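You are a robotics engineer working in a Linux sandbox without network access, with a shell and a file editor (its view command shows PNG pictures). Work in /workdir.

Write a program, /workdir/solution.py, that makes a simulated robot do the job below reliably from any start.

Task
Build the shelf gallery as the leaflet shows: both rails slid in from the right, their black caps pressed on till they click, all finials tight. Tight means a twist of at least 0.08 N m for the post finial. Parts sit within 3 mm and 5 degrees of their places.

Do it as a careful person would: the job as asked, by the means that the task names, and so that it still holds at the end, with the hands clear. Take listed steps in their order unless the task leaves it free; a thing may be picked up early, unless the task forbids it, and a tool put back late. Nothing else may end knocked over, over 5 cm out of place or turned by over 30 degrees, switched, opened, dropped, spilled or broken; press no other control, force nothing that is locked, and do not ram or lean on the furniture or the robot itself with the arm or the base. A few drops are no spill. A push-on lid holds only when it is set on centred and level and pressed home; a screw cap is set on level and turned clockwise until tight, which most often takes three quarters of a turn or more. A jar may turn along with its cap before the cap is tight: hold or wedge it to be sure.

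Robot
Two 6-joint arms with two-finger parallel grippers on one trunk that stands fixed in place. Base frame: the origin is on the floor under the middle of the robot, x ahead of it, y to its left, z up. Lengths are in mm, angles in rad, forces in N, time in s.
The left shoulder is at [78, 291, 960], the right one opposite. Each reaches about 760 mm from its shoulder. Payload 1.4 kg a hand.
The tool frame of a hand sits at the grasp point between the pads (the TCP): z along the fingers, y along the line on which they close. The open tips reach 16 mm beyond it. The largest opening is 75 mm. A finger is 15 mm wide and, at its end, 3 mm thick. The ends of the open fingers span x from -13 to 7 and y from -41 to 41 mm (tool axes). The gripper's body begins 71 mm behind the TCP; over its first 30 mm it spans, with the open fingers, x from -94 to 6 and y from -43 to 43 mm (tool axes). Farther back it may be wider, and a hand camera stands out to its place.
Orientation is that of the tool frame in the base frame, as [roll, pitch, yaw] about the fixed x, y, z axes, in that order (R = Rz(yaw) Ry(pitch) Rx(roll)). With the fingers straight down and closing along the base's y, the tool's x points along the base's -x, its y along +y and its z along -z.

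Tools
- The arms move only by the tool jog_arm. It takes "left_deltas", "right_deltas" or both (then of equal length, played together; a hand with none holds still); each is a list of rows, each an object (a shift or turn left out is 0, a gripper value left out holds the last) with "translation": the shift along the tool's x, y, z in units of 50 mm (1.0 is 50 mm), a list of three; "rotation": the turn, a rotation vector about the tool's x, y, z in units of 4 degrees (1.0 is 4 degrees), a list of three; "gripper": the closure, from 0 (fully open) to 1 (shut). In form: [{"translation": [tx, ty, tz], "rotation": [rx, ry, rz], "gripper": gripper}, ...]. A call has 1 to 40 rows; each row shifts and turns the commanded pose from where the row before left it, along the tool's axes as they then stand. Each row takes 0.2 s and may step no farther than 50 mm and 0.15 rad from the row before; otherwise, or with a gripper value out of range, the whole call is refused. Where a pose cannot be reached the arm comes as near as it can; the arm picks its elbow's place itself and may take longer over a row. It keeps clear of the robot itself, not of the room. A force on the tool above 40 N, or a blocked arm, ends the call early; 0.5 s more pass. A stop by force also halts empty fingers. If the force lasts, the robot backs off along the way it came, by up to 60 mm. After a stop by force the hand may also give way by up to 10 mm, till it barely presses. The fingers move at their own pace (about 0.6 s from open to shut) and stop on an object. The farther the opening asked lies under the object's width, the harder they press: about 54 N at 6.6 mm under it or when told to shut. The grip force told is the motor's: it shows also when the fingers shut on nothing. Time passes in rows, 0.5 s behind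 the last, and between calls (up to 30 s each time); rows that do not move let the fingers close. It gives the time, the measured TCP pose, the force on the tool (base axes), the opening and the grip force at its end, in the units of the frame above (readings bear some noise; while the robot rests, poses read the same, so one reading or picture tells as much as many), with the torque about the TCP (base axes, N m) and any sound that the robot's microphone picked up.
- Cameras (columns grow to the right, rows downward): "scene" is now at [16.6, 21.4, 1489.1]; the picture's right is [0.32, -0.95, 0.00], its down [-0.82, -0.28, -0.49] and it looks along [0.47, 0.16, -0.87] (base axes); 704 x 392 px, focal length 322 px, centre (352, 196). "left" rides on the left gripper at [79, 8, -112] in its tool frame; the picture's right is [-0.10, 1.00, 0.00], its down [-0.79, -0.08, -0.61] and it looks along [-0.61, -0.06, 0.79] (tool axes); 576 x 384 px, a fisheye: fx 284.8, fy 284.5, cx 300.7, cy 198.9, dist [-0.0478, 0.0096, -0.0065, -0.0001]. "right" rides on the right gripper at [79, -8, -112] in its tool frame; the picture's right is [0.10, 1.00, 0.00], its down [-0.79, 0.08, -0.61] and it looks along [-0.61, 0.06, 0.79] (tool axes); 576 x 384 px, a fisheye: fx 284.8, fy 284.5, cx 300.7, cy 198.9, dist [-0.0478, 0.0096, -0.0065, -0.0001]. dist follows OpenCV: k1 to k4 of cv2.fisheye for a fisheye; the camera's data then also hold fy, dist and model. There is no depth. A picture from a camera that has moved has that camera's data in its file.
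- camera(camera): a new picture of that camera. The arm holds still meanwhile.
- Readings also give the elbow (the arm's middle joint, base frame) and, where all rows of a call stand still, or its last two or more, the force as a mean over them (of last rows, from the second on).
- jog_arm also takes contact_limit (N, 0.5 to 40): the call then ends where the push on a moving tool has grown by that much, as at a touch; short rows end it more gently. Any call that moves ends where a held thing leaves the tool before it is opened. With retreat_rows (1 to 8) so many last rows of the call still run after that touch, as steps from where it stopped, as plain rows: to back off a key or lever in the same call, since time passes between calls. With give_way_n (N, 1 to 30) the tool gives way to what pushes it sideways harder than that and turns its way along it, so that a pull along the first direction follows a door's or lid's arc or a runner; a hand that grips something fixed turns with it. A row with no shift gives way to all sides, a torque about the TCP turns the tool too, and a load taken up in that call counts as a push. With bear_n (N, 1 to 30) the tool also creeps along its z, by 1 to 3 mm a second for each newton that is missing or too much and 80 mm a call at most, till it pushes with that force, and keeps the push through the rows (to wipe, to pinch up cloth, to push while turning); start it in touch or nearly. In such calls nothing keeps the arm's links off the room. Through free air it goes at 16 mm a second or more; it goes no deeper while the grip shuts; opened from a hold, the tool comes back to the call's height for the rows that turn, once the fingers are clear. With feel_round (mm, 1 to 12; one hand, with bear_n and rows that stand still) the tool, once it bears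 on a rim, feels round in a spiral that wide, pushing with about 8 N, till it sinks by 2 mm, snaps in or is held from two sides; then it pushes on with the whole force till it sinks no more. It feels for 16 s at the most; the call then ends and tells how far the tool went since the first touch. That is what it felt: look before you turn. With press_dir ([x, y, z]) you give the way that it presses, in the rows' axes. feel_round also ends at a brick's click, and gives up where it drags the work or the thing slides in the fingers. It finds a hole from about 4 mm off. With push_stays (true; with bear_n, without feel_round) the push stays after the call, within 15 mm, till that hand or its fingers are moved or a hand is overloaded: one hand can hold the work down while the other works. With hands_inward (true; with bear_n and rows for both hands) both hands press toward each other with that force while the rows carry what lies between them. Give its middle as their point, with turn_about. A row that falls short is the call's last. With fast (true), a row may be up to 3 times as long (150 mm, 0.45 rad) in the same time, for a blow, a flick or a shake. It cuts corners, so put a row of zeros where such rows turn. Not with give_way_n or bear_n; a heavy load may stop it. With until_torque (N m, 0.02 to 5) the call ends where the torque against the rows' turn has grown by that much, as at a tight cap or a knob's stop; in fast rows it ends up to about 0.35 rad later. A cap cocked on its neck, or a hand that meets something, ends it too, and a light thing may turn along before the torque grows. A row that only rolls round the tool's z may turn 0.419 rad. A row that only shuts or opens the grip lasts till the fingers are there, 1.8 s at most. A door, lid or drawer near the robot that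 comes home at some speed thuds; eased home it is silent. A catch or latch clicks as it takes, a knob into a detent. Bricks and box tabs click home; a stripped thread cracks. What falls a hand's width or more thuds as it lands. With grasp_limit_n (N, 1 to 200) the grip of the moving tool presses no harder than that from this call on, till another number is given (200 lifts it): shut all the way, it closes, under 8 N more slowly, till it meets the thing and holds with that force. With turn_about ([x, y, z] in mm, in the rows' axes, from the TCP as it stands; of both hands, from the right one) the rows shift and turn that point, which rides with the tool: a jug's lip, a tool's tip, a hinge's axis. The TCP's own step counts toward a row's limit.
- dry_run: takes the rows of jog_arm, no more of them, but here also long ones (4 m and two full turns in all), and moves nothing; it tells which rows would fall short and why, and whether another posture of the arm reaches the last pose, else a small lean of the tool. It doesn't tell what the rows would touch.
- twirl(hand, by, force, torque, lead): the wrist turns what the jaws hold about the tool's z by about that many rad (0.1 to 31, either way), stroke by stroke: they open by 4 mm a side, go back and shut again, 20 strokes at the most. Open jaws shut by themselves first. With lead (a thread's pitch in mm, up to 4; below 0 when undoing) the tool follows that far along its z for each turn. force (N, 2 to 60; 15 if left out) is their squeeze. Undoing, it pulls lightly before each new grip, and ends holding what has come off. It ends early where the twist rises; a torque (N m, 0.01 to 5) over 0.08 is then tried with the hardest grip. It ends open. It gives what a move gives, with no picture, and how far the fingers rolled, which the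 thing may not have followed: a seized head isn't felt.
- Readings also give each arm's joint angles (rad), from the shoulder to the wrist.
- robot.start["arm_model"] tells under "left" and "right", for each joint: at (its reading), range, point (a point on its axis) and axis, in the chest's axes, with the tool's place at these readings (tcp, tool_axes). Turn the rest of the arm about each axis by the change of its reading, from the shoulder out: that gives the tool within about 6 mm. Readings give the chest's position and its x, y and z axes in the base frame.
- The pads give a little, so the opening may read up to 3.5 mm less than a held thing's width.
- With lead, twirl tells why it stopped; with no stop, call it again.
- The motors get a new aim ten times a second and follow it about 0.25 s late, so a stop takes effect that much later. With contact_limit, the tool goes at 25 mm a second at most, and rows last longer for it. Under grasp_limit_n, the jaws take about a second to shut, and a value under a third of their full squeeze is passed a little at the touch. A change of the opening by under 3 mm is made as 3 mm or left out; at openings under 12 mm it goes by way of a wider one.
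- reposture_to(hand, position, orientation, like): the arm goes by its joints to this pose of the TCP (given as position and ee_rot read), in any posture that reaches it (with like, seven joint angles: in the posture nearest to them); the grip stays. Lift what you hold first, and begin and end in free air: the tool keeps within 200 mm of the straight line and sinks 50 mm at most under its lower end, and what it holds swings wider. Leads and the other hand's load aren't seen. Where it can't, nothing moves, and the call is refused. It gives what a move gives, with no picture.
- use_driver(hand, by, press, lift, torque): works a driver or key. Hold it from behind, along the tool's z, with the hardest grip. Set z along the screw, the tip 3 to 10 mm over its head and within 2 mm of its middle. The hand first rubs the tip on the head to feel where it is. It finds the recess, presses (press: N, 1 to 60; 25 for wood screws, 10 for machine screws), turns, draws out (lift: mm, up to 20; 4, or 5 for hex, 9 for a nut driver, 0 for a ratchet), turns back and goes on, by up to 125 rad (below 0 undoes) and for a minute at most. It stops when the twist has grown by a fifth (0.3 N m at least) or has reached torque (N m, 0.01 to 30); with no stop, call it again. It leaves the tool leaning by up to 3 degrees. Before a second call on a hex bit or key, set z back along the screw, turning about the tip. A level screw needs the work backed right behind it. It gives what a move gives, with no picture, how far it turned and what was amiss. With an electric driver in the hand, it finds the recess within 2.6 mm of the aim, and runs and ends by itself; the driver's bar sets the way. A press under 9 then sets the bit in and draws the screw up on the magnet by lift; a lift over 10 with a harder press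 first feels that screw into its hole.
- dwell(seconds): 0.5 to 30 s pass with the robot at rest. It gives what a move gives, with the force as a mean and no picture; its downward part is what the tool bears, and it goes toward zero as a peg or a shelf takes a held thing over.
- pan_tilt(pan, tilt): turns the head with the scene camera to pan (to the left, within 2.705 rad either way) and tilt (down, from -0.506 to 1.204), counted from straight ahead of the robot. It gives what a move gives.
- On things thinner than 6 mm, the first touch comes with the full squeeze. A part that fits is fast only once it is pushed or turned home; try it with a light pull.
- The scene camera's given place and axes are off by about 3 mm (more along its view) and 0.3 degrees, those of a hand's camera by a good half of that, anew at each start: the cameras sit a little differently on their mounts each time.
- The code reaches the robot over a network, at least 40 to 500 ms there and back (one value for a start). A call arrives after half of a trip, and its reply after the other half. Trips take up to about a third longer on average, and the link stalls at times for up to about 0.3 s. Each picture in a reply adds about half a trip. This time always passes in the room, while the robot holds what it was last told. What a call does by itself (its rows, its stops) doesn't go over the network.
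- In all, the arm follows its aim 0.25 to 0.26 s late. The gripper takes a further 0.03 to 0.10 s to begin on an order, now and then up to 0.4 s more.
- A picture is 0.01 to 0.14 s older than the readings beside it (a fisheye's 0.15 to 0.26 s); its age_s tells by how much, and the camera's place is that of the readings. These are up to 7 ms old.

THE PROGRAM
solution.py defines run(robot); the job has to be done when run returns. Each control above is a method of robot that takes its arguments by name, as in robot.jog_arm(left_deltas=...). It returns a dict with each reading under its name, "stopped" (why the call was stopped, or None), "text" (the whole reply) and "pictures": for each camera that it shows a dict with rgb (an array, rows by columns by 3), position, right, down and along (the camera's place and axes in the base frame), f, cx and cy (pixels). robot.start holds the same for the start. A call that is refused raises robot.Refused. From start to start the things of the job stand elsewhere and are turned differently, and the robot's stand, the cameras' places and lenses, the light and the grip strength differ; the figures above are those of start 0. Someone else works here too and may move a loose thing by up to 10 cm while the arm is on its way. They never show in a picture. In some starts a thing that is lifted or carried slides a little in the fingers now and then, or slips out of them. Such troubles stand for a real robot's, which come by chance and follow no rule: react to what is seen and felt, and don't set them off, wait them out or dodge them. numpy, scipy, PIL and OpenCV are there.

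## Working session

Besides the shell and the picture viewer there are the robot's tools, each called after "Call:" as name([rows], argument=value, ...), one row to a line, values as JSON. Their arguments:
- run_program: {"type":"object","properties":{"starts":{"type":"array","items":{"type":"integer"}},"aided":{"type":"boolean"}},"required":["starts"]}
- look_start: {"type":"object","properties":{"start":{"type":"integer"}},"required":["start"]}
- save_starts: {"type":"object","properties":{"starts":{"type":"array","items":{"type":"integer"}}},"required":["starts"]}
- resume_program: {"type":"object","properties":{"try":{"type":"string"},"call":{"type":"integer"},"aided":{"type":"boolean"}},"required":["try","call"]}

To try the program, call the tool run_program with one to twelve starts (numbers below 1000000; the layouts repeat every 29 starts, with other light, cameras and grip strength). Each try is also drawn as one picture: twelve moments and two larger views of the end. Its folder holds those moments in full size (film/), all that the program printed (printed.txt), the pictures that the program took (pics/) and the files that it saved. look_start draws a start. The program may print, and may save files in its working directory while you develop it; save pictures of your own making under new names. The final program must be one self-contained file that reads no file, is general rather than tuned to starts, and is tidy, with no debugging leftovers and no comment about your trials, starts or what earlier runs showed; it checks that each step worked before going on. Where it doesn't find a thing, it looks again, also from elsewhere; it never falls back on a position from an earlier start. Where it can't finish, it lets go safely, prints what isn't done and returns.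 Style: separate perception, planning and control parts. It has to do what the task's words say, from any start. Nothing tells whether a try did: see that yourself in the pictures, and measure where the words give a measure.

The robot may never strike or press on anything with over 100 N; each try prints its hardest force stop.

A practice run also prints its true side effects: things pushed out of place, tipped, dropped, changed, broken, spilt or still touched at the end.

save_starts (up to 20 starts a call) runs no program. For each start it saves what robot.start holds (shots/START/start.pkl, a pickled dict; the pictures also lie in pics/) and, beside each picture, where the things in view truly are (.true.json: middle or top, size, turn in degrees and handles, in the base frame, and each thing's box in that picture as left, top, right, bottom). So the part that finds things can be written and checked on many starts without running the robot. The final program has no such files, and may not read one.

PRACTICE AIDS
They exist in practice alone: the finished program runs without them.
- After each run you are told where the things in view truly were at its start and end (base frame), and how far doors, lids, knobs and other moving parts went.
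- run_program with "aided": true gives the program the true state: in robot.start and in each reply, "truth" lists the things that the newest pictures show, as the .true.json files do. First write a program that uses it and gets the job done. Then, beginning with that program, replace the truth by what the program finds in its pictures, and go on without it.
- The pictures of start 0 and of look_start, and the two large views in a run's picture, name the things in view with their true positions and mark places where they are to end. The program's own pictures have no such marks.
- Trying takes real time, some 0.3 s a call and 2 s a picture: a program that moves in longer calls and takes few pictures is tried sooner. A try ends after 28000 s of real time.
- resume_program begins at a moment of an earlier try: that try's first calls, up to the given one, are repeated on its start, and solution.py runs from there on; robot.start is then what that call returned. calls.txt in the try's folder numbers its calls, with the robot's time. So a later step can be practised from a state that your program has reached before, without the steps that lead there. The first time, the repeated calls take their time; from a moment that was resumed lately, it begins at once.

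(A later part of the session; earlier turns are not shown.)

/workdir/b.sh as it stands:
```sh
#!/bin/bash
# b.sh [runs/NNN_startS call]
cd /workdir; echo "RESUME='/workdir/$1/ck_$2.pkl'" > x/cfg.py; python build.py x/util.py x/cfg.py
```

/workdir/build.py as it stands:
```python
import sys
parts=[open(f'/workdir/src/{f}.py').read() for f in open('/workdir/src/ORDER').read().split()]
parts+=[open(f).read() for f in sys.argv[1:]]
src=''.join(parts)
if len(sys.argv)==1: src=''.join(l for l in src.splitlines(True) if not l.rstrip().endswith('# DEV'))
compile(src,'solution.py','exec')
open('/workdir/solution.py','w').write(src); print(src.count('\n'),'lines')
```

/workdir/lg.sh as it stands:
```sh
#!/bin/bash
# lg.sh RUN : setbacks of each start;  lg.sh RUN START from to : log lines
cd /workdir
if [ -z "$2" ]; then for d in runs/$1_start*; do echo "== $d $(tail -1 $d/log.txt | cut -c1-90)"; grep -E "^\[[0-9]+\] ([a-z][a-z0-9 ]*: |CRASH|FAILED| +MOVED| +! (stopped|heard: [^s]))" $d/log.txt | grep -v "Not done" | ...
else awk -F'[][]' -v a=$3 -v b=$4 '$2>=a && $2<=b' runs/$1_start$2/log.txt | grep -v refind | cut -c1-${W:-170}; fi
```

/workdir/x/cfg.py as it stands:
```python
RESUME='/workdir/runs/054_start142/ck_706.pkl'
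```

View /workdir/v/chk.png

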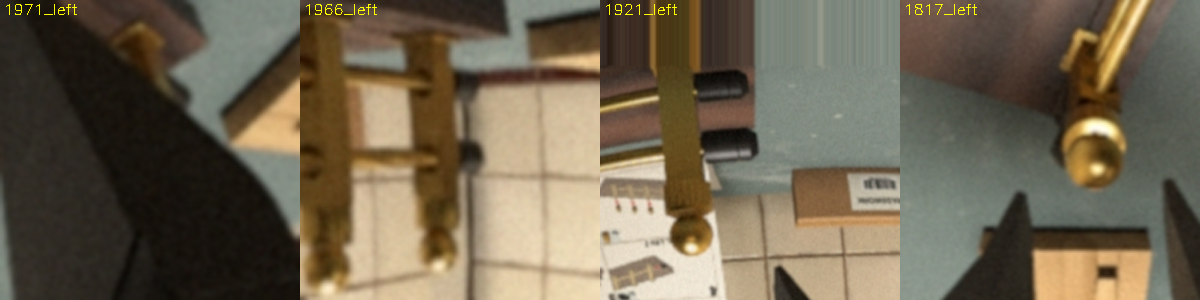

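```bash
cd /workdir && ./b.sh && cat x/util.py | head -150
```

```text
2938 lines

import pickle,os,sys,time,traceback,builtins
np.set_printoptions(precision=1,suppress=True,linewidth=200)
KINDS_={k.name:k for k in (BOARD,HOLDER,RAIL_REST,CAP_REST,RAIL,POST,FINIAL,CAP)}
SEATS_={s.name:s for s in POST_SEATS+RAIL_SEATS+CAP_SEATS+FINIAL_SEATS}
_R=[None]
def print(*a,**k):
    with open('log.txt','a') as f: builtins.print('[%d]'%(_R[0].n if _R[0] else 0),*a,file=f,**k)
class Counting:
    def __init__(s,robot): s.r=robot; s.start=robot.start; s.n=0; s.pics=0; s.Refused=robot.Refused; s.t=0; s.truth=[]; s.board=None; _R[0]=s
    def __getattr__(s,k):
        f=getattr(s.r,k)
        def g(**kw):
            s.n+=1; s.pics+=k=='camera'; r=f(**kw); s.t=r.get('time',s.t)
            if k=='camera' and 'truth' in r:
                s.truth=r['truth']; s.board=next((t for t in s.truth if 'board' in t['name']),s.board)
            for l in r['text'].split('\n'):
                if any(w in l for w in ('click','thud','crack','heard','sound','out of reach','leant','left the')) or (r.get('stopped') and 'stopped' in l and 'torque grew' not in l): print('   !',l[:110])
            return r
        return g
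def true_off(seat):
    s=_R[0]
    if not s.board: return ''
    B=pose(rot_z(math.radians(s.board['yaw'])),vec(*s.board['centre'])-12*UP); name={POST:'gallery post',RAIL:'gallery rail',CAP:'rail end cap',FINIAL:'post finial'}[seat.kind]
    m=apply(seat.pose,seat.kind.shape.middle); c=[(apply(inverse(B),t['centre'])-m,t) for t in s.truth if t['name']==name]
    if not c: return 'unseen'
    d,t=min(c,key=lambda e:np.linalg.norm(e[0])); return 'TRUE %s yaw %.0f tilt %s board %s'%(d,wrap(t['yaw']-s.board['yaw'],180),t.get('tilt'),s.board['centre'][:2])
def save_state(b,name):
    idx={t:k for k,t in enumerate(b.things)}
    th=[(t.kind.name,t.local,t.stance and t.stance.name,None if t.parent is None else (idx[t.parent] if t.parent in idx else t.parent.side),t.seat and t.seat.name) for t in b.things]
    pickle.dump(dict(things=th,area=b.area,cl=b.clutter.__dict__,n=b.robot.n,fast=[s.name for s in b.fast],tours=b.tours,arms={s:dict(x=a.model.x,mount=a.model.mount,aim=a.aim,bias=a.bias,tint=a.table_tint) for s,a in b.arms.items()}),open(name,'wb'))
def load_state(b,name):
    d=pickle.load(open(name,'rb')); K=KINDS_
    b.things=[Thing(K[n],T,next((s for s in K[n].stances if s.name==st),None)) for n,T,st,_,_ in d['things']]
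    for t,(_,_,_,p,seat) in zip(b.things,d['things']):
        t.seat=SEATS_.get(seat)
        if p is not None: t.parent=b.things[p] if isinstance(p,int) else b.arms[p]
        if isinstance(p,str): b.arms[p].held=t
    b.board=b.things[0]; b.area=d['area']; b.clutter=Clutter.__new__(Clutter); b.clutter.__dict__.update(d['cl'])
    b.fast={SEATS_[n] for n in d['fast']}; b.tours=d['tours']
    if hasattr(b,'robot'): b.robot.n=d.get('n',0)
    for s,a in b.arms.items():
        e=d['arms'][s]; a.model.set(e['x']); a.model.mount=e['mount']; a.model.calibrated=True; a.aim=e['aim']; a.bias=e['bias']; a.note(a.reply); a.table_tint=e['tint']
def d6(A,B):
    x=untwist(inverse(A)@B); return np.concatenate([x[:3],np.degrees(x[3:])])
def crop_(v,from_base,p,bodies,half=55,size=400,occ=()):
    c=apply(from_base,p); uv=v.lens.project(c); s=size/(2*half*285/np.linalg.norm(c))
    A=np.array([[-s,0,size/2+s*uv[0]],[0,-s,size/2+s*uv[1]]])
    im=cv2.warpAffine(np.clip(v.picture.rgb*1.2,0,255).astype('u1'),A,(size,size),flags=cv2.INTER_CUBIC)
    for k,(sh,T) in enumerate(bodies):
        if np.linalg.norm(apply(T,sh.middle)-p)>sh.radius+half*1.5: continue
        m=EdgeMatches(v.picture,sh,from_base@T,[(a,from_base@t) for j,(a,t) in enumerate(list(bodies)+list(occ)) if j!=k],2.5,2.5)
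        for q,w in zip(m.uv,m.pull(np.zeros(len(m.uv)),1.0)[1]): cv2.circle(im,tuple(np.round((A@[*q,1])*16).astype(int).tolist()),16,(0,255,255) if w>0.3 else (255,0,0),-1,cv2.LINE_AA,4)
    return im
_n=[0]
def savecrops(ims,name):
    from PIL import Image
    _n[0]+=1; Image.fromarray(np.hstack(ims)).save(f'my_{_n[0]:03d}_{name}.jpg',quality=88); return _n[0]
def instrument(robot):
    init=Survey.__init__; look=Arm.look
    def look2(s,*a,**k):
        v=look(s,*a,**k); v.index=robot.pics; return v
    Arm.look=look2
    def init2(s,views,freedoms,things,*a,**k):
        init(s,views,freedoms,things,*a,**k); who=sys._getframe(1).f_code.co_name
        if who in('try_place','survey_from') or not views: return
        report(s,who,a,k)
    def report(s,who,a=(),k={}):
        views,freedoms=s.views,s.freedoms
        f=freedoms[-1]; p=freedoms[0].pivot[:3,3] if len(freedoms)>1 else f.thing.middle
        n=savecrops([crop_(v,s._from_base(j,s.fit.x),p,[(t.shape,s.pose_of(t)) for t in s.believed],occ=v.occluders) for j,v in enumerate(views)],who+'_'+f.thing.kind.name.replace(' ','_').replace("'",''))
        x=s.fit.x.reshape(-1,6)*[1,1,1,57.3,57.3,57.3]
        print(f'    #{n} {who}',views[0].model.side[0],' '.join('%s %.2f/%d %s'%(g.thing.kind.name,*s.support(g.thing),x[j]) for j,g in enumerate(freedoms)),'cams',*[np.round(np.linalg.norm(r[:3]),1) for r in x[len(freedoms):]])
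        T=list(s.believed)
        pickle.dump(dict(views=[(v.index,v.model.side,v.q,v.gap,v.picture.tint,[T_ for _,T_ in v.occluders],v.model.x,v.model.mount) for v in views],things=[(t.kind.name,s.believed[t],T.index(t.parent) if t.parent in s.believed else None) for t in T],freedoms=[(T.index(g.thing),g.spread,g.pivot) for g in freedoms],args=(a,k)),open(f'sv_{n:03d}.pkl','wb'))
    Survey.__init__=init2
    global search
    search0=search
    def search(views,things,part,*a):
        s=search0(views,things,part,*a); report(s,sys._getframe(1).f_code.co_name); d=d6(part.pose,s.pose_of(part)); e=np.linalg.norm(apply(s.pose_of(part),part.shape.middle)-part.middle)
        if e>6: print('   MOVED',part.kind.name,'%.1f'%e,d)
        if part.parent is not None and part.parent is not things[0] and robot.board:
            B=pose(rot_z(math.radians(robot.board['yaw'])),vec(*robot.board['centre'])-12*UP); m=apply(inverse(s.pose_of(things[0]))@s.pose_of(part),part.shape.middle)
            c=[m-apply(inverse(B),t['centre']) for t in robot.truth if part.kind.name in t['name']]
            if c: print('    # held err',min(c,key=np.linalg.norm))
        return s
    swing=Arm.swing
    def swing2(s,P,*a,**k):
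        q0=s.q; swing(s,P,*a,**k); e=np.degrees(s.q-P[-1])
        if np.abs(e).max()>2.5: print('  OFF',s.side,e,'goal',np.degrees(P[-1]),s.force)
        if np.abs(e).max()>12: print(s.reply["text"][-400:])
    Arm.swing=swing2
    pa=Arm.press_against
    def pa2(s,a,b):
        out=[]
        for arm,p in ((s,a),(s.partner,b)):
            A=arm.aim_for(arm.joints_for(p.tool),p.wrench); g=pose_gap(A,arm.read); qa=solve_joints(arm.side,A)
            out.append('%s lag %.0f/%.2f dq %.2f'%(arm.side[0],g[0],g[1],np.abs(qa-solve_joints(arm.side,arm.read)).max()))
        print('    # lags',*out); pa(s,a,b)
    Arm.press_against=pa2
    insp=Bench.inspect
    def insp2(s,arm,part):
        seat=part.seat
        try: out=insp(s,arm,part); print('  inspect %s %.1f'%(seat.name,out),true_off(seat)); return out
        except Astray: print('  inspect',seat.name,'NONE',true_off(seat)); raise
    Bench.inspect=insp2
    surv=Bench.survey
    def surv2(s):
        surv(s); print('SURVEY',{k.name:sum(t.kind is k for t in s.things) for k in KINDS_.values()},'board',s.board.pose[:2,3],'%.1f'%math.degrees(math.atan2(s.board.pose[1,0],s.board.pose[0,0])))
        if not s.fast: save_state(s,'ck_%d.pkl'%robot.n)
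    Bench.survey=surv2
    take=Handler.take
    def take2(s,t,arm,grasp,*a):
        print('  take',t.kind.name,t.stance and t.stance.name,t.middle,arm.side,'lean %.0f'%math.degrees(math.acos(-(t.pose@grasp)[2,2])),a); take(s,t,arm,grasp,*a)
    sd=Handler.set_down
    def sd2(s,arm,*a):
        t=arm.held; sd(s,arm,*a); print('  set down',t.kind.name,t.stance.name,t.middle)
    Handler.set_down=sd2
    Handler.take=take2
    fin=Job.finish
    def fin2(s,seat):
        if seat in _skip: _skip.discard(seat); return True
        ok=fin(s,seat); print('DONE' if ok else 'FAILED',seat.name,'t=%.0f'%robot.t,true_off(seat)); save_state(s,'ck_%d.pkl'%robot.n); return ok
    Job.finish=fin2
    if 'EXTRA' in globals(): EXTRA(robot)
    rec=Job.recover
    def rec2(s,trouble,tried):
        tb=traceback.extract_tb(trouble.__traceback__); print('SETBACK in',' '.join(f.name for f in tb[1:])); rec(s,trouble,tried)
    Job.recover=rec2
_skip=set(); _run=run
def run(robot):
    robot=Counting(robot); instrument(robot)
    if robot.start.get('time',0)>1:
        init=Job.__init__; surv=Job.survey
        def init2(s,r): init(s,r); load_state(s,RESUME); _skip.update(s.fast)
        def surv2(s): Job.survey=surv
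        Job.__init__=init2; Job.survey=surv2
        gather=Job.gather; Job.gather=lambda s: None if s.fast else gather(s)
    try: _run(robot)
    except Exception: print('CRASH',traceback.format_exc())
    builtins.print(open('log.txt').read().split('\n')[-2][:200])
```

Call:
run_program(starts=[171,148,152,154,159,167,170], aided=true)

```text
start 171: the program ran to its end; ended at 4680 s after 2116 calls; force stops 0; side effects: none; picture: runs/060_start171/film.png
truly, at the start (base frame, mm): oak shelf board middle [525.0, 183.0, 742.0], turned -92.0 degrees; gallery post middle [602.0, 548.0, 778.0], turned -17.0 degrees; gallery post middle [494.0, 439.0, 740.0], turned -136.0 degrees; gallery post middle [634.0, 247.0, 778.0], turned 88.0 degrees; gallery post middle [280.0, 340.0, 778.0], turned -161.0 degrees; gallery post middle [411.0, 275.0, 778.0], turned -102.0 degrees; gallery rail middle [314.0, 62.0, 750.0], turned -178.0 degrees; gallery rail middle [364.0, 64.0, 750.0], turned -178.0 degrees; post finial middle [483.0, -64.0, 740.0], turned -100.0 degrees; post finial middle [586.0, -188.0, 740.0], turned 24.0 degrees; post finial middle [440.0, -190.0, 740.0], turned 43.0 degrees; post finial middle [633.0, 18.0, 740.0], turned -171.0 degrees; post finial middle [633.0, -121.0, 740.0], turned 143.0 degrees; rail end cap middle [294.0, 404.0, 746.0], turned 175.0 degrees; rail end cap middle [344.0, 400.0, 746.0], turned 175.0 degrees; post holder middle [420.0, 530.0, 742.0], turned -69.0 degrees
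truly, at the end (base frame, mm): oak shelf board middle [520.0, 183.0, 742.0], turned -90.0 degrees; gallery post middle [475.0, 263.0, 785.0], turned -94.0 degrees; gallery post middle [476.0, 343.0, 785.0], turned -92.0 degrees; gallery post middle [475.0, 183.0, 785.0], turned 87.0 degrees; gallery post middle [475.0, 104.0, 785.0], turned 90.0 degrees; gallery post middle [475.0, 24.0, 785.0], turned -90.0 degrees; gallery rail middle [475.0, 189.0, 775.0], turned -180.0 degrees; gallery rail middle [476.0, 189.0, 807.0], turned -180.0 degrees; post finial middle [475.0, 104.0, 840.0], turned 162.0 degrees; post finial middle [476.0, 343.0, 840.0], turned 108.0 degrees; post finial middle [475.0, 24.0, 840.0], turned 179.0 degrees; post finial middle [475.0, 263.0, 840.0], turned -111.0 degrees; post finial middle [475.0, 183.0, 840.0], turned -166.0 degrees; rail end cap middle [475.0, 368.0, 775.0], turned -180.0 degrees; rail end cap middle [475.0, 368.0, 807.0], turned 0.0 degrees; end cap rest middle [320.0, 401.0, 735.0], turned -95.0 degrees
[2116] The shelf gallery is built.

start 148: the program ran to its end; ended at 4255 s after 1954 calls; force stops 0; side effects: none; picture: runs/060_start148/film.png
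truly, at the start (base frame, mm): oak shelf board middle [509.0, 91.0, 742.0], turned 108.0 degrees; gallery post middle [470.0, 643.0, 778.0], turned 118.0 degrees; gallery post middle [674.0, 308.0, 778.0], turned -33.0 degrees; gallery post middle [589.0, 553.0, 778.0], turned -81.0 degrees; gallery post middle [531.0, 551.0, 778.0], turned -156.0 degrees; gallery post middle [659.0, 464.0, 778.0], turned -26.0 degrees; gallery rail middle [267.0, 29.0, 750.0], turned -172.0 degrees; gallery rail middle [316.0, 37.0, 750.0], turned -172.0 degrees; post finial middle [360.0, -185.0, 740.0], turned -54.0 degrees; post finial middle [348.0, -278.0, 740.0], turned -41.0 degrees; post finial middle [370.0, -336.0, 740.0], turned 174.0 degrees; post finial middle [463.0, -265.0, 740.0], turned 178.0 degrees; post finial middle [439.0, -304.0, 740.0], turned -10.0 degrees; rail end cap middle [270.0, 354.0, 746.0], turned -160.0 degrees; rail end cap middle [317.0, 371.0, 746.0], turned -160.0 degrees; end cap rest middle [295.0, 363.0, 735.0], turned -70.0 degrees
truly, at the end (base frame, mm): oak shelf board middle [509.0, 90.0, 742.0], turned 107.0 degrees; gallery post middle [552.0, 104.0, 785.0], turned 107.0 degrees; gallery post middle [528.0, 180.0, 785.0], turned -73.0 degrees; gallery post middle [576.0, 28.0, 785.0], turned -75.0 degrees; gallery post middle [600.0, -49.0, 785.0], turned 106.0 degrees; gallery post middle [504.0, 256.0, 785.0], turned -73.0 degrees; gallery rail middle [554.0, 98.0, 807.0], turned -163.0 degrees; gallery rail middle [553.0, 99.0, 775.0], turned -163.0 degrees; post finial middle [576.0, 28.0, 840.0], turned -171.0 degrees; post finial middle [552.0, 104.0, 840.0], turned -165.0 degrees; post finial middle [504.0, 256.0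, 840.0], turned 162.0 degrees; post finial middle [528.0, 180.0, 840.0], turned -173.0 degrees; post finial middle [600.0, -49.0, 840.0], turned -122.0 degrees; rail end cap middle [607.0, -71.0, 775.0], turned -163.0 degrees; rail end cap middle [607.0, -72.0, 807.0], turned -163.0 degrees; end cap rest middle [300.0, 364.0, 735.0], turned -70.0 degrees
[1954] The shelf gallery is built.

start 152: the program ran to its end; ended at 3008 s after 1466 calls; force stops 0; side effects: none; picture: runs/060_start152/film.png
truly, at the start (base frame, mm): oak shelf board middle [479.0, 65.0, 742.0], turned -83.0 degrees; gallery post middle [239.0, 232.0, 778.0], turned -12.0 degrees; gallery post middle [571.0, 387.0, 778.0], turned -61.0 degrees; gallery post middle [327.0, 203.0, 778.0], turned 49.0 degrees; gallery post middle [634.0, 494.0, 778.0], turned -70.0 degrees; gallery post middle [502.0, 363.0, 740.0], turned -158.0 degrees; gallery rail middle [267.0, -32.0, 750.0], turned 180.0 degrees; gallery rail middle [317.0, -32.0, 750.0], turned 180.0 degrees; post finial middle [390.0, -233.0, 740.0], turned -32.0 degrees; post finial middle [323.0, -286.0, 740.0], turned 123.0 degrees; post finial middle [532.0, -394.0, 740.0], turned -84.0 degrees; post finial middle [565.0, -215.0, 740.0], turned -83.0 degrees; post finial middle [465.0, -229.0, 740.0], turned 37.0 degrees; rail end cap middle [265.0, 293.0, 746.0], turned -179.0 degrees; rail end cap middle [315.0, 294.0, 746.0], turned -179.0 degrees; rail rest middle [292.0, -35.0, 740.0], turned -90.0 degrees
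truly, at the end (base frame, mm): oak shelf board middle [479.0, 66.0, 742.0], turned -83.0 degrees; gallery post middle [445.0, -19.0, 785.0], turned 94.0 degrees; gallery post middle [455.0, -98.0, 785.0], turned -83.0 degrees; gallery post middle [435.0, 60.0, 785.0], turned 94.0 degrees; gallery post middle [425.0, 139.0, 785.0], turned -84.0 degrees; gallery post middle [414.0, 219.0, 785.0], turned -86.0 degrees; gallery rail middle [434.0, 66.0, 775.0], turned -173.0 degrees; gallery rail middle [434.0, 66.0, 807.0], turned -173.0 degrees; post finial middle [445.0, -19.0, 840.0], turned 166.0 degrees; post finial middle [455.0, -98.0, 840.0], turned 170.0 degrees; post finial middle [414.0, 219.0, 840.0], turned -174.0 degrees; post finial middle [425.0, 139.0, 840.0], turned -144.0 degrees; post finial middle [435.0, 60.0, 840.0], turned 176.0 degrees; rail end cap middle [412.0, 243.0, 775.0], turned -173.0 degrees; rail end cap middle [412.0, 243.0, 807.0], turned -173.0 degrees; post holder middle [391.0, 420.0, 742.0], turned -122.0 degrees
[1466] The shelf gallery is built.

start 154: the program ran to its end; ended at 4011 s after 2052 calls; force stops 0; side effects: none; picture: runs/060_start154/film.png
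truly, at the start (base frame, mm): oak shelf board middle [535.0, 55.0, 742.0], turned 82.0 degrees; gallery post middle [490.0, 293.0, 778.0], turned -6.0 degrees; gallery post middle [365.0, 512.0, 778.0], turned -100.0 degrees; gallery post middle [743.0, 321.0, 778.0], turned 43.0 degrees; gallery post middle [393.0, 364.0, 778.0], turned -161.0 degrees; gallery post middle [400.0, 244.0, 778.0], turned -20.0 degrees; gallery rail middle [313.0, -35.0, 750.0], turned -172.0 degrees; gallery rail middle [363.0, -28.0, 750.0], turned -172.0 degrees; post finial middle [619.0, -223.0, 740.0], turned 79.0 degrees; post finial middle [554.0, -247.0, 740.0], turned 73.0 degrees; post finial middle [520.0, -343.0, 740.0], turned -57.0 degrees; post finial middle [658.0, -320.0, 740.0], turned -125.0 degrees; post finial middle [541.0, -410.0, 740.0], turned -168.0 degrees; rail end cap middle [293.0, 243.0, 746.0], turned -171.0 degrees; rail end cap middle [342.0, 250.0, 746.0], turned -171.0 degrees; end cap rest middle [319.0, 247.0, 735.0], turned -81.0 degrees
truly, at the end (base frame, mm): oak shelf board middle [535.0, 54.0, 742.0], turned 82.0 degrees; gallery post middle [591.0, 127.0, 785.0], turned 79.0 degrees; gallery post middle [568.0, -32.0, 785.0], turned -102.0 degrees; gallery post middle [556.0, -111.0, 785.0], turned 79.0 degrees; gallery post middle [602.0, 205.0, 785.0], turned -100.0 degrees; gallery post middle [579.0, 47.0, 785.0], turned -101.0 degrees; gallery rail middle [579.0, 42.0, 807.0], turned 171.0 degrees; gallery rail middle [579.0, 42.0, 775.0], turned 172.0 degrees; post finial middle [556.0, -111.0, 840.0], turned -115.0 degrees; post finial middle [591.0, 127.0, 840.0], turned -155.0 degrees; post finial middle [602.0, 205.0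, 840.0], turned 180.0 degrees; post finial middle [579.0, 47.0, 840.0], turned 147.0 degrees; post finial middle [568.0, -32.0, 840.0], turned 138.0 degrees; rail end cap middle [552.0, -135.0, 775.0], turned -8.0 degrees; rail end cap middle [552.0, -134.0, 807.0], turned 171.0 degrees; end cap rest middle [324.0, 252.0, 735.0], turned -83.0 degrees
[2052] The shelf gallery is built.

start 159: the program ran to its end; ended at 2965 s after 1471 calls; force stops 0; side effects: none; picture: runs/060_start159/film.png
truly, at the start (base frame, mm): oak shelf board middle [480.0, 5.0, 742.0], turned -84.0 degrees; gallery post middle [637.0, 368.0, 778.0], turned -72.0 degrees; gallery post middle [602.0, 250.0, 778.0], turned 29.0 degrees; gallery post middle [298.0, 200.0, 778.0], turned 88.0 degrees; gallery post middle [404.0, 287.0, 778.0], turned 65.0 degrees; gallery post middle [338.0, 486.0, 778.0], turned -167.0 degrees; gallery rail middle [253.0, -44.0, 750.0], turned 175.0 degrees; gallery rail middle [303.0, -49.0, 750.0], turned 175.0 degrees; post finial middle [502.0, -282.0, 740.0], turned -90.0 degrees; post finial middle [401.0, -255.0, 740.0], turned -11.0 degrees; post finial middle [457.0, -321.0, 740.0], turned 128.0 degrees; post finial middle [569.0, -245.0, 740.0], turned -92.0 degrees; post finial middle [578.0, -430.0, 740.0], turned 33.0 degrees; rail end cap middle [267.0, 277.0, 746.0], turned 160.0 degrees; rail end cap middle [314.0, 260.0, 746.0], turned 160.0 degrees; rail rest middle [278.0, -50.0, 740.0], turned -95.0 degrees
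truly, at the end (base frame, mm): oak shelf board middle [480.0, 5.0, 742.0], turned -84.0 degrees; gallery post middle [419.0, 160.0, 785.0], turned -86.0 degrees; gallery post middle [443.0, -79.0, 785.0], turned -86.0 degrees; gallery post middle [451.0, -158.0, 785.0], turned 96.0 degrees; gallery post middle [435.0, 1.0, 785.0], turned -84.0 degrees; gallery post middle [427.0, 81.0, 785.0], turned 94.0 degrees; gallery rail middle [434.0, 6.0, 775.0], turned -174.0 degrees; gallery rail middle [434.0, 6.0, 807.0], turned -174.0 degrees; post finial middle [435.0, 1.0, 840.0], turned 168.0 degrees; post finial middle [451.0, -158.0, 840.0], turned -120.0 degrees; post finial middle [427.0, 81.0, 840.0], turned 150.0 degrees; post finial middle [443.0, -79.0, 840.0], turned 77.0 degrees; post finial middle [419.0, 160.0, 840.0], turned -175.0 degrees; rail end cap middle [416.0, 184.0, 775.0], turned 6.0 degrees; rail end cap middle [417.0, 183.0, 807.0], turned -174.0 degrees; post holder middle [450.0, 405.0, 742.0], turned -90.0 degrees
[1471] The shelf gallery is built.

start 167: the program ran to its end; ended at 5763 s after 2514 calls; force stops 1, the hardest at 40 N; side effects: none; picture: runs/060_start167/film.png
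truly, at the start (base frame, mm): oak shelf board middle [574.0, 31.0, 742.0], turned 105.0 degrees; gallery post middle [290.0, 211.0, 778.0], turned -145.0 degrees; gallery post middle [298.0, 468.0, 778.0], turned 143.0 degrees; gallery post middle [400.0, 472.0, 778.0], turned 16.0 degrees; gallery post middle [435.0, 357.0, 778.0], turned 142.0 degrees; gallery post middle [365.0, 218.0, 778.0], turned 33.0 degrees; gallery rail middle [313.0, -44.0, 750.0], turned 176.0 degrees; gallery rail middle [363.0, -47.0, 750.0], turned 176.0 degrees; post finial middle [432.0, -222.0, 740.0], turned -176.0 degrees; post finial middle [492.0, -265.0, 740.0], turned 59.0 degrees; post finial middle [603.0, -285.0, 740.0], turned -173.0 degrees; post finial middle [510.0, -213.0, 746.0], turned 98.0 degrees; post finial middle [472.0, -382.0, 740.0], turned 143.0 degrees; rail end cap middle [332.0, 286.0, 746.0], turned -173.0 degrees; rail end cap middle [381.0, 292.0, 746.0], turned -173.0 degrees; rail rest middle [339.0, -49.0, 740.0], turned -94.0 degrees
truly, at the end (base frame, mm): oak shelf board middle [572.0, 27.0, 742.0], turned 104.0 degrees; gallery post middle [655.0, -117.0, 785.0], turned 104.0 degrees; gallery post middle [596.0, 116.0, 785.0], turned 102.0 degrees; gallery post middle [576.0, 193.0, 785.0], turned -76.0 degrees; gallery post middle [616.0, 38.0, 785.0], turned 102.0 degrees; gallery post middle [635.0, -39.0, 785.0], turned -78.0 degrees; gallery rail middle [617.0, 34.0, 775.0], turned 14.0 degrees; gallery rail middle [617.0, 33.0, 807.0], turned 14.0 degrees; post finial middle [635.0, -39.0, 840.0], turned -177.0 degrees; post finial middle [655.0, -117.0, 840.0], turned -124.0 degrees; post finial middle [596.0, 116.0, 840.0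], turned -146.0 degrees; post finial middle [576.0, 193.0, 840.0], turned -91.0 degrees; post finial middle [616.0, 38.0, 840.0], turned -124.0 degrees; rail end cap middle [661.0, -140.0, 807.0], turned 14.0 degrees; rail end cap middle [660.0, -139.0, 775.0], turned 14.0 degrees; end cap rest middle [356.0, 289.0, 735.0], turned -83.0 degrees
[2514] The shelf gallery is built.

start 170: the program ran to its end; ended at 1826 s after 944 calls; force stops 0; side effects: none; picture: runs/060_start170/film.png
truly, at the start (base frame, mm): oak shelf board middle [556.0, 264.0, 742.0], turned 101.0 degrees; gallery post middle [379.0, 594.0, 778.0], turned -28.0 degrees; gallery post middle [511.0, 707.0, 740.0], turned -143.0 degrees; gallery post middle [692.0, 505.0, 778.0], turned -21.0 degrees; gallery post middle [339.0, 318.0, 778.0], turned -55.0 degrees; gallery post middle [379.0, 521.0, 778.0], turned 92.0 degrees; gallery rail middle [350.0, 103.0, 750.0], turned -179.0 degrees; gallery rail middle [400.0, 104.0, 750.0], turned -179.0 degrees; post finial middle [489.0, -88.0, 740.0], turned 68.0 degrees; post finial middle [453.0, -143.0, 740.0], turned -156.0 degrees; post finial middle [489.0, -202.0, 740.0], turned 90.0 degrees; post finial middle [492.0, 8.0, 740.0], turned 52.0 degrees; post finial middle [571.0, -40.0, 740.0], turned -57.0 degrees; rail end cap middle [349.0, 419.0, 746.0], turned -158.0 degrees; rail end cap middle [396.0, 438.0, 746.0], turned -158.0 degrees; end cap rest middle [373.0, 429.0, 735.0], turned -68.0 degrees
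truly, at the end (base frame, mm): oak shelf board middle [556.0, 263.0, 742.0], turned 101.0 degrees; gallery post middle [616.0, 193.0, 785.0], turned -78.0 degrees; gallery post middle [568.0, 428.0, 785.0], turned 11.0 degrees; gallery post middle [584.0, 350.0, 785.0], turned -77.0 degrees; gallery post middle [600.0, 272.0, 785.0], turned -79.0 degrees; gallery post middle [632.0, 115.0, 785.0], turned 102.0 degrees; gallery rail middle [314.0, 276.0, 736.0], turned 0.0 degrees; gallery rail middle [421.0, -83.0, 736.0], turned 117.0 degrees; post finial middle [489.0, -88.0, 740.0], turned 68.0 degrees; post finial middle [453.0, -143.0, 740.0], turned -156.0 degrees; post finial middle [489.0, -202.0, 740.0], turned 90.0 degrees; post finial middle [492.0, 8.0, 740.0], turned 52.0 degrees; post finial middle [571.0, -40.0, 740.0], turned -57.0 degrees; rail end cap middle [349.0, 419.0, 746.0], turned -158.0 degrees; rail end cap middle [396.0, 438.0, 746.0], turned -158.0 degrees; end cap rest middle [373.0, 429.0, 735.0], turned -68.0 degrees
[944] Not done: lower rail, cap of the lower rail, upper rail, cap of the upper rail, finial 1, finial 2, finial 3, finial 4, finial 5
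```

```bash
cd /workdir
N=30 ./lg.sh 060
```

```text
== runs/060_start148 [1954] The shelf gallery is built.
[259] lower rail: the board is not where it was
[341] lower rail: the board is not where it was
[1009] finial 2: the finial is not where it was
== runs/060_start152 [1466] The shelf gallery is built.
[92]    MOVED post 13.0 [ -0.   -0.2 -12.9   1.4   0.4  -0.6]
[984] finial 2: the finial is not where it was
== runs/060_start154 [2052] The shelf gallery is built.
[485]    ! heard: thud
[485]    ! stopped in row 11 (right hand): the held thing left the tool; the commanded pose is now the measured one
[487] cap of the upper rail: the cap slipped out of the fingers
[597] cap of the upper rail: the fingers missed the cap
[699]    MOVED cap 6.7 [-3.4  0.5 -6.1  0.1  3.   0.5]
[699] cap of the upper rail: the cap is not in the hand as thought
[753] cap of the upper rail: the cap is not in the hand as thought
[1813] finial 1: the finial is not in the hand as thought
== runs/060_start159 [1471] The shelf gallery is built.
[666]    ! stopped in row 9 (right hand): the held thing left the tool; the commanded pose is now the measured one
[668] finial 4: the finial slipped out of the fingers
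== runs/060_start167 [2514] The shelf gallery is built.
[40]    MOVED post 6.9 [ 0.8  6.5  2.  -0.   0.  -1.2]
[563] cap of the upper rail: the cap does not go over the rail's tip
[573]    MOVED cap 12.0 [  0.2  -0.7 -11.7 -10.7  -0.1   0. ]
[582] cap of the upper rail: the fingers missed the cap
[664]    MOVED cap 8.5 [-0.3  0.4  8.5  0.2 -0.  -0. ]
[664] cap of the upper rail: the cap is not where it was
[783]    ! stopped in row 6 (right hand): the arm was blocked; the commanded pose is now the measured one
[791] cap of the upper rail: stopped in row 6 (right hand): the arm was blocked; the commanded pose is now the measured one
[1274]    ! stopped in row 3 (right hand): the force on the tool passed its limit at 40 N (the readings are from after the
[1276] finial 2: stopped in row 3 (right hand): the force on the tool passed its limit at 40 N (the readings are from after the st
[1600]    MOVED finial 9.4 [-8.  -0.6 -2.2  1.7 -3.8 -0.4]
[1602] finial 3: the finial does not go over its stud
== runs/060_start170 [944] Not done: lower rail, cap of the lower rail, upper rail, cap of the upper rail, fini
[267] lower rail: the rail does not slide
[335] lower rail: the rail does not slide
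[466] lower rail: the rail does not slide
[533] lower rail: the rail does not slide
[663] lower rail: the rail does not slide
[732] lower rail: the rail does not slide
[858] lower rail: the rail does not slide
[924] lower rail: the rail does not slide
[924] FAILED lower rail t=1781 TRUE [370.2   0.7  -4.2] yaw -89 tilt 91 board [555.0, 263.0]
== runs/060_start171 [2116] The shelf gallery is built.
[312] post 1: the post is not where it was
[396] post 1: the post is not where it was
[478] post 1: the post is not where it was
[560] post 1: the post is not where it was
[642] post 1: the post is not where it was
[724] post 1: the post is not where it was
```

```bash
cd /workdir && cat src/handle.py src/bench.py
```

```text
# ----------------------------------------------------------------------------
# Control: taking, carrying and setting down parts
# ----------------------------------------------------------------------------
class Handler(Bench):
    """Brings parts into the hand that can fit them."""

    def on_table(self, thing, slack=1.0):
        return Freedom(thing, vec(4, 4, 1.2) * slack, (0.6, 0.6, slack * min(8.0, 200 / thing.shape.radius)))

    def in_hand(self, thing, lone_view):
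        """The hand's own camera can hardly tell how far off the part is."""
        turn, arm = (0.8, 2.5, 0.8) if thing.kind in (POST, RAIL) else (2, 5, 2), thing.parent
        sight = arm.pose @ pose(rot_y(math.atan2(-arm.model.mount[0, 3], -arm.model.mount[2, 3])))
        return Freedom(thing, (2.5, 0.8, 0.8 if lone_view else 2.5), turn, sight)

    def sight_lying(self, view, thing):
        """A survey of a part that is about to be taken."""
        way = np.zeros(3) if thing.seat is None else self.board.pose[:3, :3] @ thing.seat.way
        shifts = [d * way for d in (-8, 8) if way.any()] + list(ring(10, 0, 6))
        return search([view], self.things, thing, [shifted(thing.pose, s) for s in shifts], lambda: [self.on_table(thing)])

    def sight_held(self, views, arm, board_freedom):
        """A survey of the board and of the part in the hand, which may have slid or swung between the fingers."""
        slides = [pose(p=p[[0, 2, 1]]) for p in np.vstack([ring(7, 0, 6), ring(14, 0, 10)])]
        swings = [pose(rot_y(math.radians(a))) for a in (6, -6, 12, -12)]
        starts = [arm.pose @ T @ arm.held.local for T in slides + swings]
        return search(views, self.things, arm.held, starts, lambda: [board_freedom, self.in_hand(arm.held, len(views) == 1)])

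    def take(self, thing, arm, grasp, width, slack=4.5):
        """Grips a part with the tool at `grasp` in its frame; the fingers have to stop within `slack` of `width`."""
        gap = width + FINGER_ROOM
        self.travel(arm, plan_standoff(self.room(arm, alone=True), thing.pose @ grasp, gap), gap)
        view = self.look(arm)
        survey = self.sight_lying(view, thing)
        if not (survey.confirms(thing, LIKELY) or survey.confirms(thing, 0.3) and survey.filling(thing) > 0.75):
            raise Astray("the %s is not where it was" % thing.kind.name)
        survey.commit()
        if thing.kind in (CAP, FINIAL) and thing.seat is None and restance(view, self.things, thing):
            raise Setback("the %s lies otherwise than thought" % thing.kind.name)
        shorter = thing.pose @ grasp @ np.array([pose(p=-back * UP) for back in np.arange(0, 3.1, 0.5)])
        T = shorter[(joint_margin(arm.model.rough_joints(shorter)) > 0.005).argmax()]
        arm.settle(shifted(T, -min(pose_gap(T, arm.pose)[0], 30) * T[:3, 2]), 2.0, 2)
        for rise in (0, 1.5, 3, 4.5):
            arm.settle(shifted(T, rise * UP), 1.2, 4, pace=0.25)
            arm.grip()
            print('   grip', d6(T, arm.pose), 'gap', arm.gap)  # DEV
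            if arm.gap < width + 1.5:
                break
            arm.open(gap)
        if not width - slack < arm.gap < width + 1.5:
            self.let_go(arm, gap)
            raise Astray("the fingers missed the %s" % thing.kind.name)
        unaligned = untwist(inverse(arm.pose) @ thing.pose @ grasp) * vec(1, 0, 1, 0, 1, 0)
        way = UP if thing.seat is None else self.board.pose[:3, :3] @ thing.seat.way
        thing.parent, thing.local, thing.seat, arm.held = arm, twist(unaligned) @ inverse(grasp), None, thing
        arm.move(shifted(T, 25 * way), 0.25)

    def let_go(self, arm, gap, out=None):
        """Opens the fingers without load on them and draws them back; a part is left so far `out` of its seat."""
        arm.relax()
        thing, arm.held = arm.held, None
        if thing is not None:
            self.place(thing, out)
        arm.open(gap)
        arm.move(plan_standoff(self.room(arm), arm.pose, gap), 0.25)

    def set_down(self, arm, targets, stance, costs=0.0):
        """Sets the part in the hand down in the handiest of some poses."""
        thing, gap = arm.held, arm.gap + FINGER_ROOM
        tools = targets @ inverse(thing.local)
        costs = costs + rate_tools(self.room(arm, alone=True), with_approach(tools), gap, 0.0)
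        if not np.isfinite(costs.min()):
            raise Setback("no way to set the %s down" % thing.kind.name)
        T, target = tools[costs.argmin()], targets[costs.argmin()]
        self.travel(arm, shifted(T, 25 * UP))
        arm.settle(shifted(T, 5 * UP), 1.5, 3, pace=0.25)
        arm.press(Push(shifted(T, -UP), -1.5 * UP, apply(target, thing.shape.middle)), pace=0.15)
        self.let_go(arm, gap)
        thing.pose, thing.stance = shifted(target, (thing.pose - target)[:3, 3] * vec(1, 1, 0)), stance

    def rest(self, arm, T, stance):
        """Sets the part in the hand down at T, turned about its own axis as suits the arm."""
        self.set_down(arm, T @ np.array([pose(rot_z(a)) for a in GRASPS[arm.held.kind].spins]), stance)

    def room_when_built(self, arm):
        built = [Thing(seat.kind, self.board.pose @ seat.pose) for seat in POST_SEATS + RAIL_SEATS + FINIAL_SEATS]
        return Room(arm.model, built + [t for t in self.things if t.kind.top is not None], self.clutter)

    def within_reach(self, thing):
        return any(rate_grasps(self.room_when_built(arm), GRASPS[thing.kind], [thing.pose]).min() < 6
                   for arm in self.arms.values())

    def haul(self, thing):
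        """Catches hold of a part as it lies and draws it nearer. Returns whether there is a way to."""
        plans = [(*plan_catch(self.room(arm, [thing], alone=True), thing), arm) for arm in self.arms.values()]
        cost, T, arm = min(plans, key=lambda plan: plan[0])
        others, grasp = [t for t in self.things if t is not thing], inverse(thing.pose) @ T
        targets, costs = haul_targets(thing, T, arm.side, *free_spots(others, self.clutter, self.area))
        costs += rate_tools(self.room_when_built(arm), [targets @ grasp], CATCH_WIDTH, 0.0)
        if not np.isfinite(cost + costs.min()):
            return False
        self.take(thing, arm, grasp, CATCH_WIDTH, CATCH_WIDTH - 8)
        self.set_down(arm, targets, thing.stance, costs)
        return True

    def plan(self, thing, goal_costs):
        rooms = {side: self.room(arm, [thing], alone=True) for side, arm in self.arms.items()}
        return plan_hop(rooms, thing, goal_costs, lambda: resting_places(thing, self.things, self.clutter, self.area))

    def seated(self, seat):
        return next((t for t in self.things if t.seat is seat and t.parent is self.board), None)

    def fetch(self, seat, rate, sides=tuple(ARM_BASE)):
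        """Passes a part on till the arm on one of the sides holds it in a way that suits the seat; returns that arm.

        `rate(room)` gives the costs of the grasps at the seat for the room's arm."""
        for arm in self.arms.values():
            if arm.held is not None:
                return arm
        parts = [self.seated(seat)] if self.seated(seat) else [t for t in self.things if t.kind is seat.kind and t.parent is None]
        if not parts:
            raise Astray("no loose %s is to be seen" % seat.kind.name)
        goal_costs = {side: rate(self.room(self.arms[side], parts[:1] * bool(parts[0].seat), alone=True)) for side in sides}
        for _ in range(4):
            hops = [(hop, part) for part in parts for hop in [self.plan(part, goal_costs)] if hop is not None]
            if not hops:
                break
            hop, part = min(hops, key=lambda entry: entry[0].cost)
            arm = self.arms[hop.side]
            self.take(part, arm, hop.grasp, hop.width)
            if hop.target is None:
                return arm
            self.rest(arm, hop.target, hop.stance)
            parts = [part]
        if any(self.haul(part) for part in parts if part.kind in CATCH_POINTS and part.parent is None):
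            raise Astray("a %s had to be drawn nearer first" % seat.kind.name)
        raise Astray("no way to bring a %s to its place" % seat.kind.name)

    def best_spin(self, arm, seat, spins, outs, force=np.zeros(3)):
        """Of like turns of the held part about its axis, the one that suits the arm best while it goes into the seat."""
        stages = [self.board.pose @ np.array([seat.at(out, a) for a in spins]) @ inverse(arm.held.local) for out in outs]
        cost = rate_tools(self.room(arm, alone=True), with_approach(stages[0]) + stages[1:], arm.gap + 10, 0.0)
        if not np.isfinite(cost.min()):
            raise Setback("the %s can't be brought to its place as it is held" % arm.held.kind.name)
        usable = np.isfinite(cost)
        cost[usable] += rate_giving(arm.model, stages[0][usable], (self.board.pose @ seat.pose)[:3, 3], force)
        return spins[cost.argmin()]

    @contextlib.contextmanager
    def entering(self, arm, seat):
        """While the held part goes into a seat. After a setback it is drawn out again, or left there if it sticks."""
        part, begun, way = arm.held, arm.pose, self.board.pose[:3, :3] @ seat.way
        part.seat = seat
        try:
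            yield
        except Setback:
            if arm.held is part and not arm.empty():
                arm.relax()
                if arm.draw(shifted(arm.pose, way * ((begun - arm.pose)[:3, 3] @ way + 10))):
                    part.seat = None
                else:
                    self.let_go(arm, arm.gap + FINGER_ROOM, max(seat.out(inverse(self.board.pose) @ part.pose), 0))
            raise

    def gauge(self, arm, points, axis=None, enough=1.0):
        """The board's pose as this arm finds it near some points. A part that it holds is measured too,
        with the help of the other hand's camera, for going in along `axis`."""
        held, focus, views = arm.held, points.mean(0), []
        if held is not None:
            eye = (arm.pose @ arm.model.mount)[:3, 3]
            bodies = [(t.shape, t.pose) for t in self.things] + arm.bodies()[:2]
            known = insight(eye, focus) * max(share_seen(eye, points, bodies), 0.3) * self.look(arm).shows(points).mean()
            views = self.watch(arm.partner, points, [held], known, axis, enough)
        views.insert(0, self.look(arm))
        for _ in range(4):
            freedom = board_about(self.board, focus)
            survey = self.sight_held(views, arm, freedom) if held else Survey(views, [freedom], self.things, (12, 6, 3.5, 2.5))
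            frame = survey.pose_of(self.board)
            change = untwist(inverse(self.board.pose) @ frame) * vec(1, 1, 0, 0, 0, 1)
            moved = np.linalg.norm(change[:2]) > 5 or abs(change[5]) > 0.01
            self.board.pose = self.board.pose @ twist(change * (1 if moved else 0.4))
            if not moved:
                break
        if not survey.confirms(self.board, 0.55):
            raise Astray("the board is not where it was")
        if held is not None:
            if not survey.confirms(held, 0.42):
                raise Setback("the %s is not in the hand as thought" % held.kind.name)
            held.pose = survey.pose_of(held)
        return frame


# ----------------------------------------------------------------------------
# Control: both arms at the table, looking and travelling
# ----------------------------------------------------------------------------
def stand(x, y, z, yaw, lean):
    return pose(tool_down(math.radians(yaw), math.radians(lean)), vec(x, y, z))


PARKING = {"left": stand(260, 470, 990, 35, 5), "right": stand(260, -470, 990, -35, 5)}
LOOKOUTS = {"left": [stand(*p) for p in ((330, 200, 930, -15, 25), (300, 80, 900, -10, 0), (450, 130, 890, -50, 20),
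                                         (540, 250, 900, -60, 40), (590, 400, 900, 0, 45), (480, 360, 890, 50, 15),
                                         (420, 570, 900, 20, 30), (290, 480, 900, 45, 0), (270, 320, 900, -5, 0))],
            "right": [stand(*p) for p in ((350, -80, 930, 25, 25), (300, -110, 900, 10, 0), (440, 0, 890, 60, 30),
                                          (540, -130, 900, 60, 40), (590, -230, 900, 0, 45), (470, -150, 890, -35, 15),
                                          (430, -360, 900, 70, 30), (380, -330, 900, 5, 15))]}


class Bench:
    """The arms, and what is known of the things on the table. `fast` holds the seats that are finished."""

    def __init__(self, robot):
        self.robot = robot
        self.arms = {side: Arm(robot, side) for side in ARM_BASE}
        self.arms["left"].partner, self.arms["right"].partner = self.arms["right"], self.arms["left"]
        self.things, self.board, self.area, self.clutter = [], None, None, None
        self.fast, self.shunned, self.tours = set(), [], 0

    @staticmethod
    def sweep(arm, T):
        """Moves between poses that are high over the table."""
        arm.swing(joint_steps([arm.q, arm.joints_for(T)], 0.05)[1:])

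    def tour(self, arm):
        """Views from all round the table; each further tour takes them from somewhat other places."""
        views, sway = [], self.tours * 2.4
        for T in LOOKOUTS[arm.side]:
            if self.tours:
                T = pose(rot_z(0.3 * math.sin(sway)) @ T[:3, :3], T[:3, 3] + 25 * heading(sway) + 15 * UP)
            if joint_margin(arm.model.joints(T)) > 0.03 or not self.tours:
                if self.board is None:
                    self.sweep(arm, T)
                    views.append(arm.look())
                elif self.try_travel(arm, T, arm.OPEN):
                    views.append(self.look(arm))
        return views

    def calibrate(self):
        """Finds the board, and on it the errors of both arms. Returns the views taken."""
        views = []
        for arm in self.arms.values():
            self.sweep(arm.partner, PARKING[arm.partner.side])
            own = self.tour(arm)
            fit_mount(arm.model, own[:4])
            arm.model.calibrated = True
            views += own
        self.tours += 1
        for view in views:
            view.update()
        board = calibrate_on_board(views, board_guesses(views))
        if board is None:
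            raise Astray("the board is not to be seen")
        for arm in self.arms.values():
            arm.locate(arm.read)
        self.board, self.area = Thing(BOARD, board, BOARD.stances[0]), table_area(views)
        self.things = [self.board]
        return views

    def review(self):
        """Finds the board again and checks the parts on it that aren't fast. Returns the views taken."""
        views = []
        for arm in self.arms.values():
            if arm.held is None:
                self.park(arm.partner)
                views += self.tour(arm)
        self.tours += 1
        if not views or not refind_board(views, self.things, self.board):
            raise Astray("the board is not to be seen")
        for part in self.things:
            if part.parent is self.board and part.seat not in self.fast:
                out = locate_in_seat(views, self.things, part)
                if out is not None or part.kind is not RAIL or solidity(views, part) < 0:
                    self.place(part, out)
        return views

    def survey(self):
        """Looks over the table with the hand cameras and finds the kit.

        A thing that isn't found again keeps its place, unless the views show that it has left."""
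        views = self.calibrate() if self.board is None else self.review()
        loose = [t for t in self.things[1:] if t.parent is None]
        self.things = [t for t in self.things if t not in loose]
        for kind in (HOLDER, RAIL_REST, CAP_REST, RAIL, POST, FINIAL, CAP):
            wanted = kind.count - sum(t.kind is kind for t in self.things)
            found = find(views, self.things, kind, wanted, self.area) if wanted else []
            found += [t for t in loose if t.kind is kind and solidity(views, t) > -0.2 and not any(overlap(t, f) for f in found)]
            self.things += found[:wanted]
        self.clutter = self.clutter or Clutter(views, self.things, self.area)

    def place(self, part, out):
        """Notes how far a part stands out of its seat; None means that it isn't there."""
        if out is None:
            part.attach(None)
            part.seat = None
        else:
            part.parent, part.local = self.board, part.seat.at(out)

    def room(self, arm, without=(), alone=False):
        things = [t for t in self.things if t not in without and t is not arm.held]
        return Room(arm.model, things, self.clutter, None if alone else arm.partner, self.shunned)

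    def try_travel(self, arm, T, gap=None, insist=False):
        """Brings the tool to T if there is a clear route, or, if it insists, a narrow one.

        An empty hand changes its opening to `gap` on the way."""
        if arm.adrift:
            arm.anchor()
        goal, widest, room = arm.joints_for(T), max(arm.gap, gap or 0), self.room(arm)
        if room.other_clearance(T[None])[0] < 10:
            return False
        route = plan_route(room, arm.q, goal, widest, arm.held, 0.08)
        if route is None and insist:
            route = plan_route(room, arm.q, goal, widest, arm.held, 0.025)
        if route is None:
            return False
        path = joint_steps([arm.q] + route, 0.03)
        if not arm.may_swing(path[1:]):
            return False
        clear = minimum_filter1d(room.clearance(path, widest, arm.held), 5)
        arm.swing(path[1:], np.clip(clear / 70, 0.2, 1.0 if arm.held is None else 0.7)[1:], gap)
        arm.anchor(30.0)
        return True

    def travel(self, arm, T, gap=None):
        """Brings the tool to T; an idle arm that is in the way is parked first."""
        other = arm.partner
        if not self.try_travel(arm, T, gap):
            if other.held is None and not self.parked(other):
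                self.try_travel(other, PARKING[other.side], insist=True)
            if not self.try_travel(arm, T, gap, insist=True):
                self.shunned += [T] * 3
                raise Setback("no clear way for the %s arm" % arm.side)

    def parked(self, arm):
        return pose_gap(arm.pose, PARKING[arm.side])[0] < 50

    def park(self, arm):
        if not self.parked(arm):
            self.travel(arm, PARKING[arm.side])

    def make_way(self, arm, tools):
        """Parks the other arm if it is near any of the tool poses that this one is about to pass."""
        if self.room(arm).other_clearance(np.array(tools)).min() < 20:
            self.park(arm.partner)

    def look(self, arm):
        return arm.look(arm.partner.bodies())

    def watch(self, arm, points, without=(), known=np.zeros((3, 3)), axis=np.zeros(3), enough=1.0):
        """Views of some points, for which the arm finds itself lookouts till their place is known well enough."""
        bodies = [(t.shape, t.pose) for t in self.things if t not in without] + arm.partner.bodies()
        views = []
        while len(views) < 2 and doubt(known, axis) > enough:
            for T, then in plan_lookouts(self.room(arm), arm.pose, points, bodies, known, axis):
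                if doubt(then, axis) < 0.8 * doubt(known, axis) and self.try_travel(arm, T, arm.OPEN):
                    views.append(self.look(arm))
                    known = then
                    break
            else:
                break
        return views

    def inspect(self, arm, part):
        """How far a part stands out of its seat, as this arm, or else the other, sees it from close by."""
        way = self.board.pose[:3, :3] @ part.seat.way
        points = apply(part.pose, ring(6, {POST: 50, RAIL: 4}.get(part.kind, 12), 4))
        views = self.watch(arm, points, [part], 20 * (np.eye(3) - np.outer(way, way)), enough=1.1)
        out = locate_in_seat(views or [self.look(arm)], self.things, part)
        if out is None and arm.partner.held is None:
            self.park(arm)
            out = locate_in_seat(self.watch(arm.partner, points, [part], enough=1.3), self.things, part)
        if out is None:
            raise Astray("the %s is not to be seen in its place" % part.seat.name)
        self.place(part, out)
        return out
```

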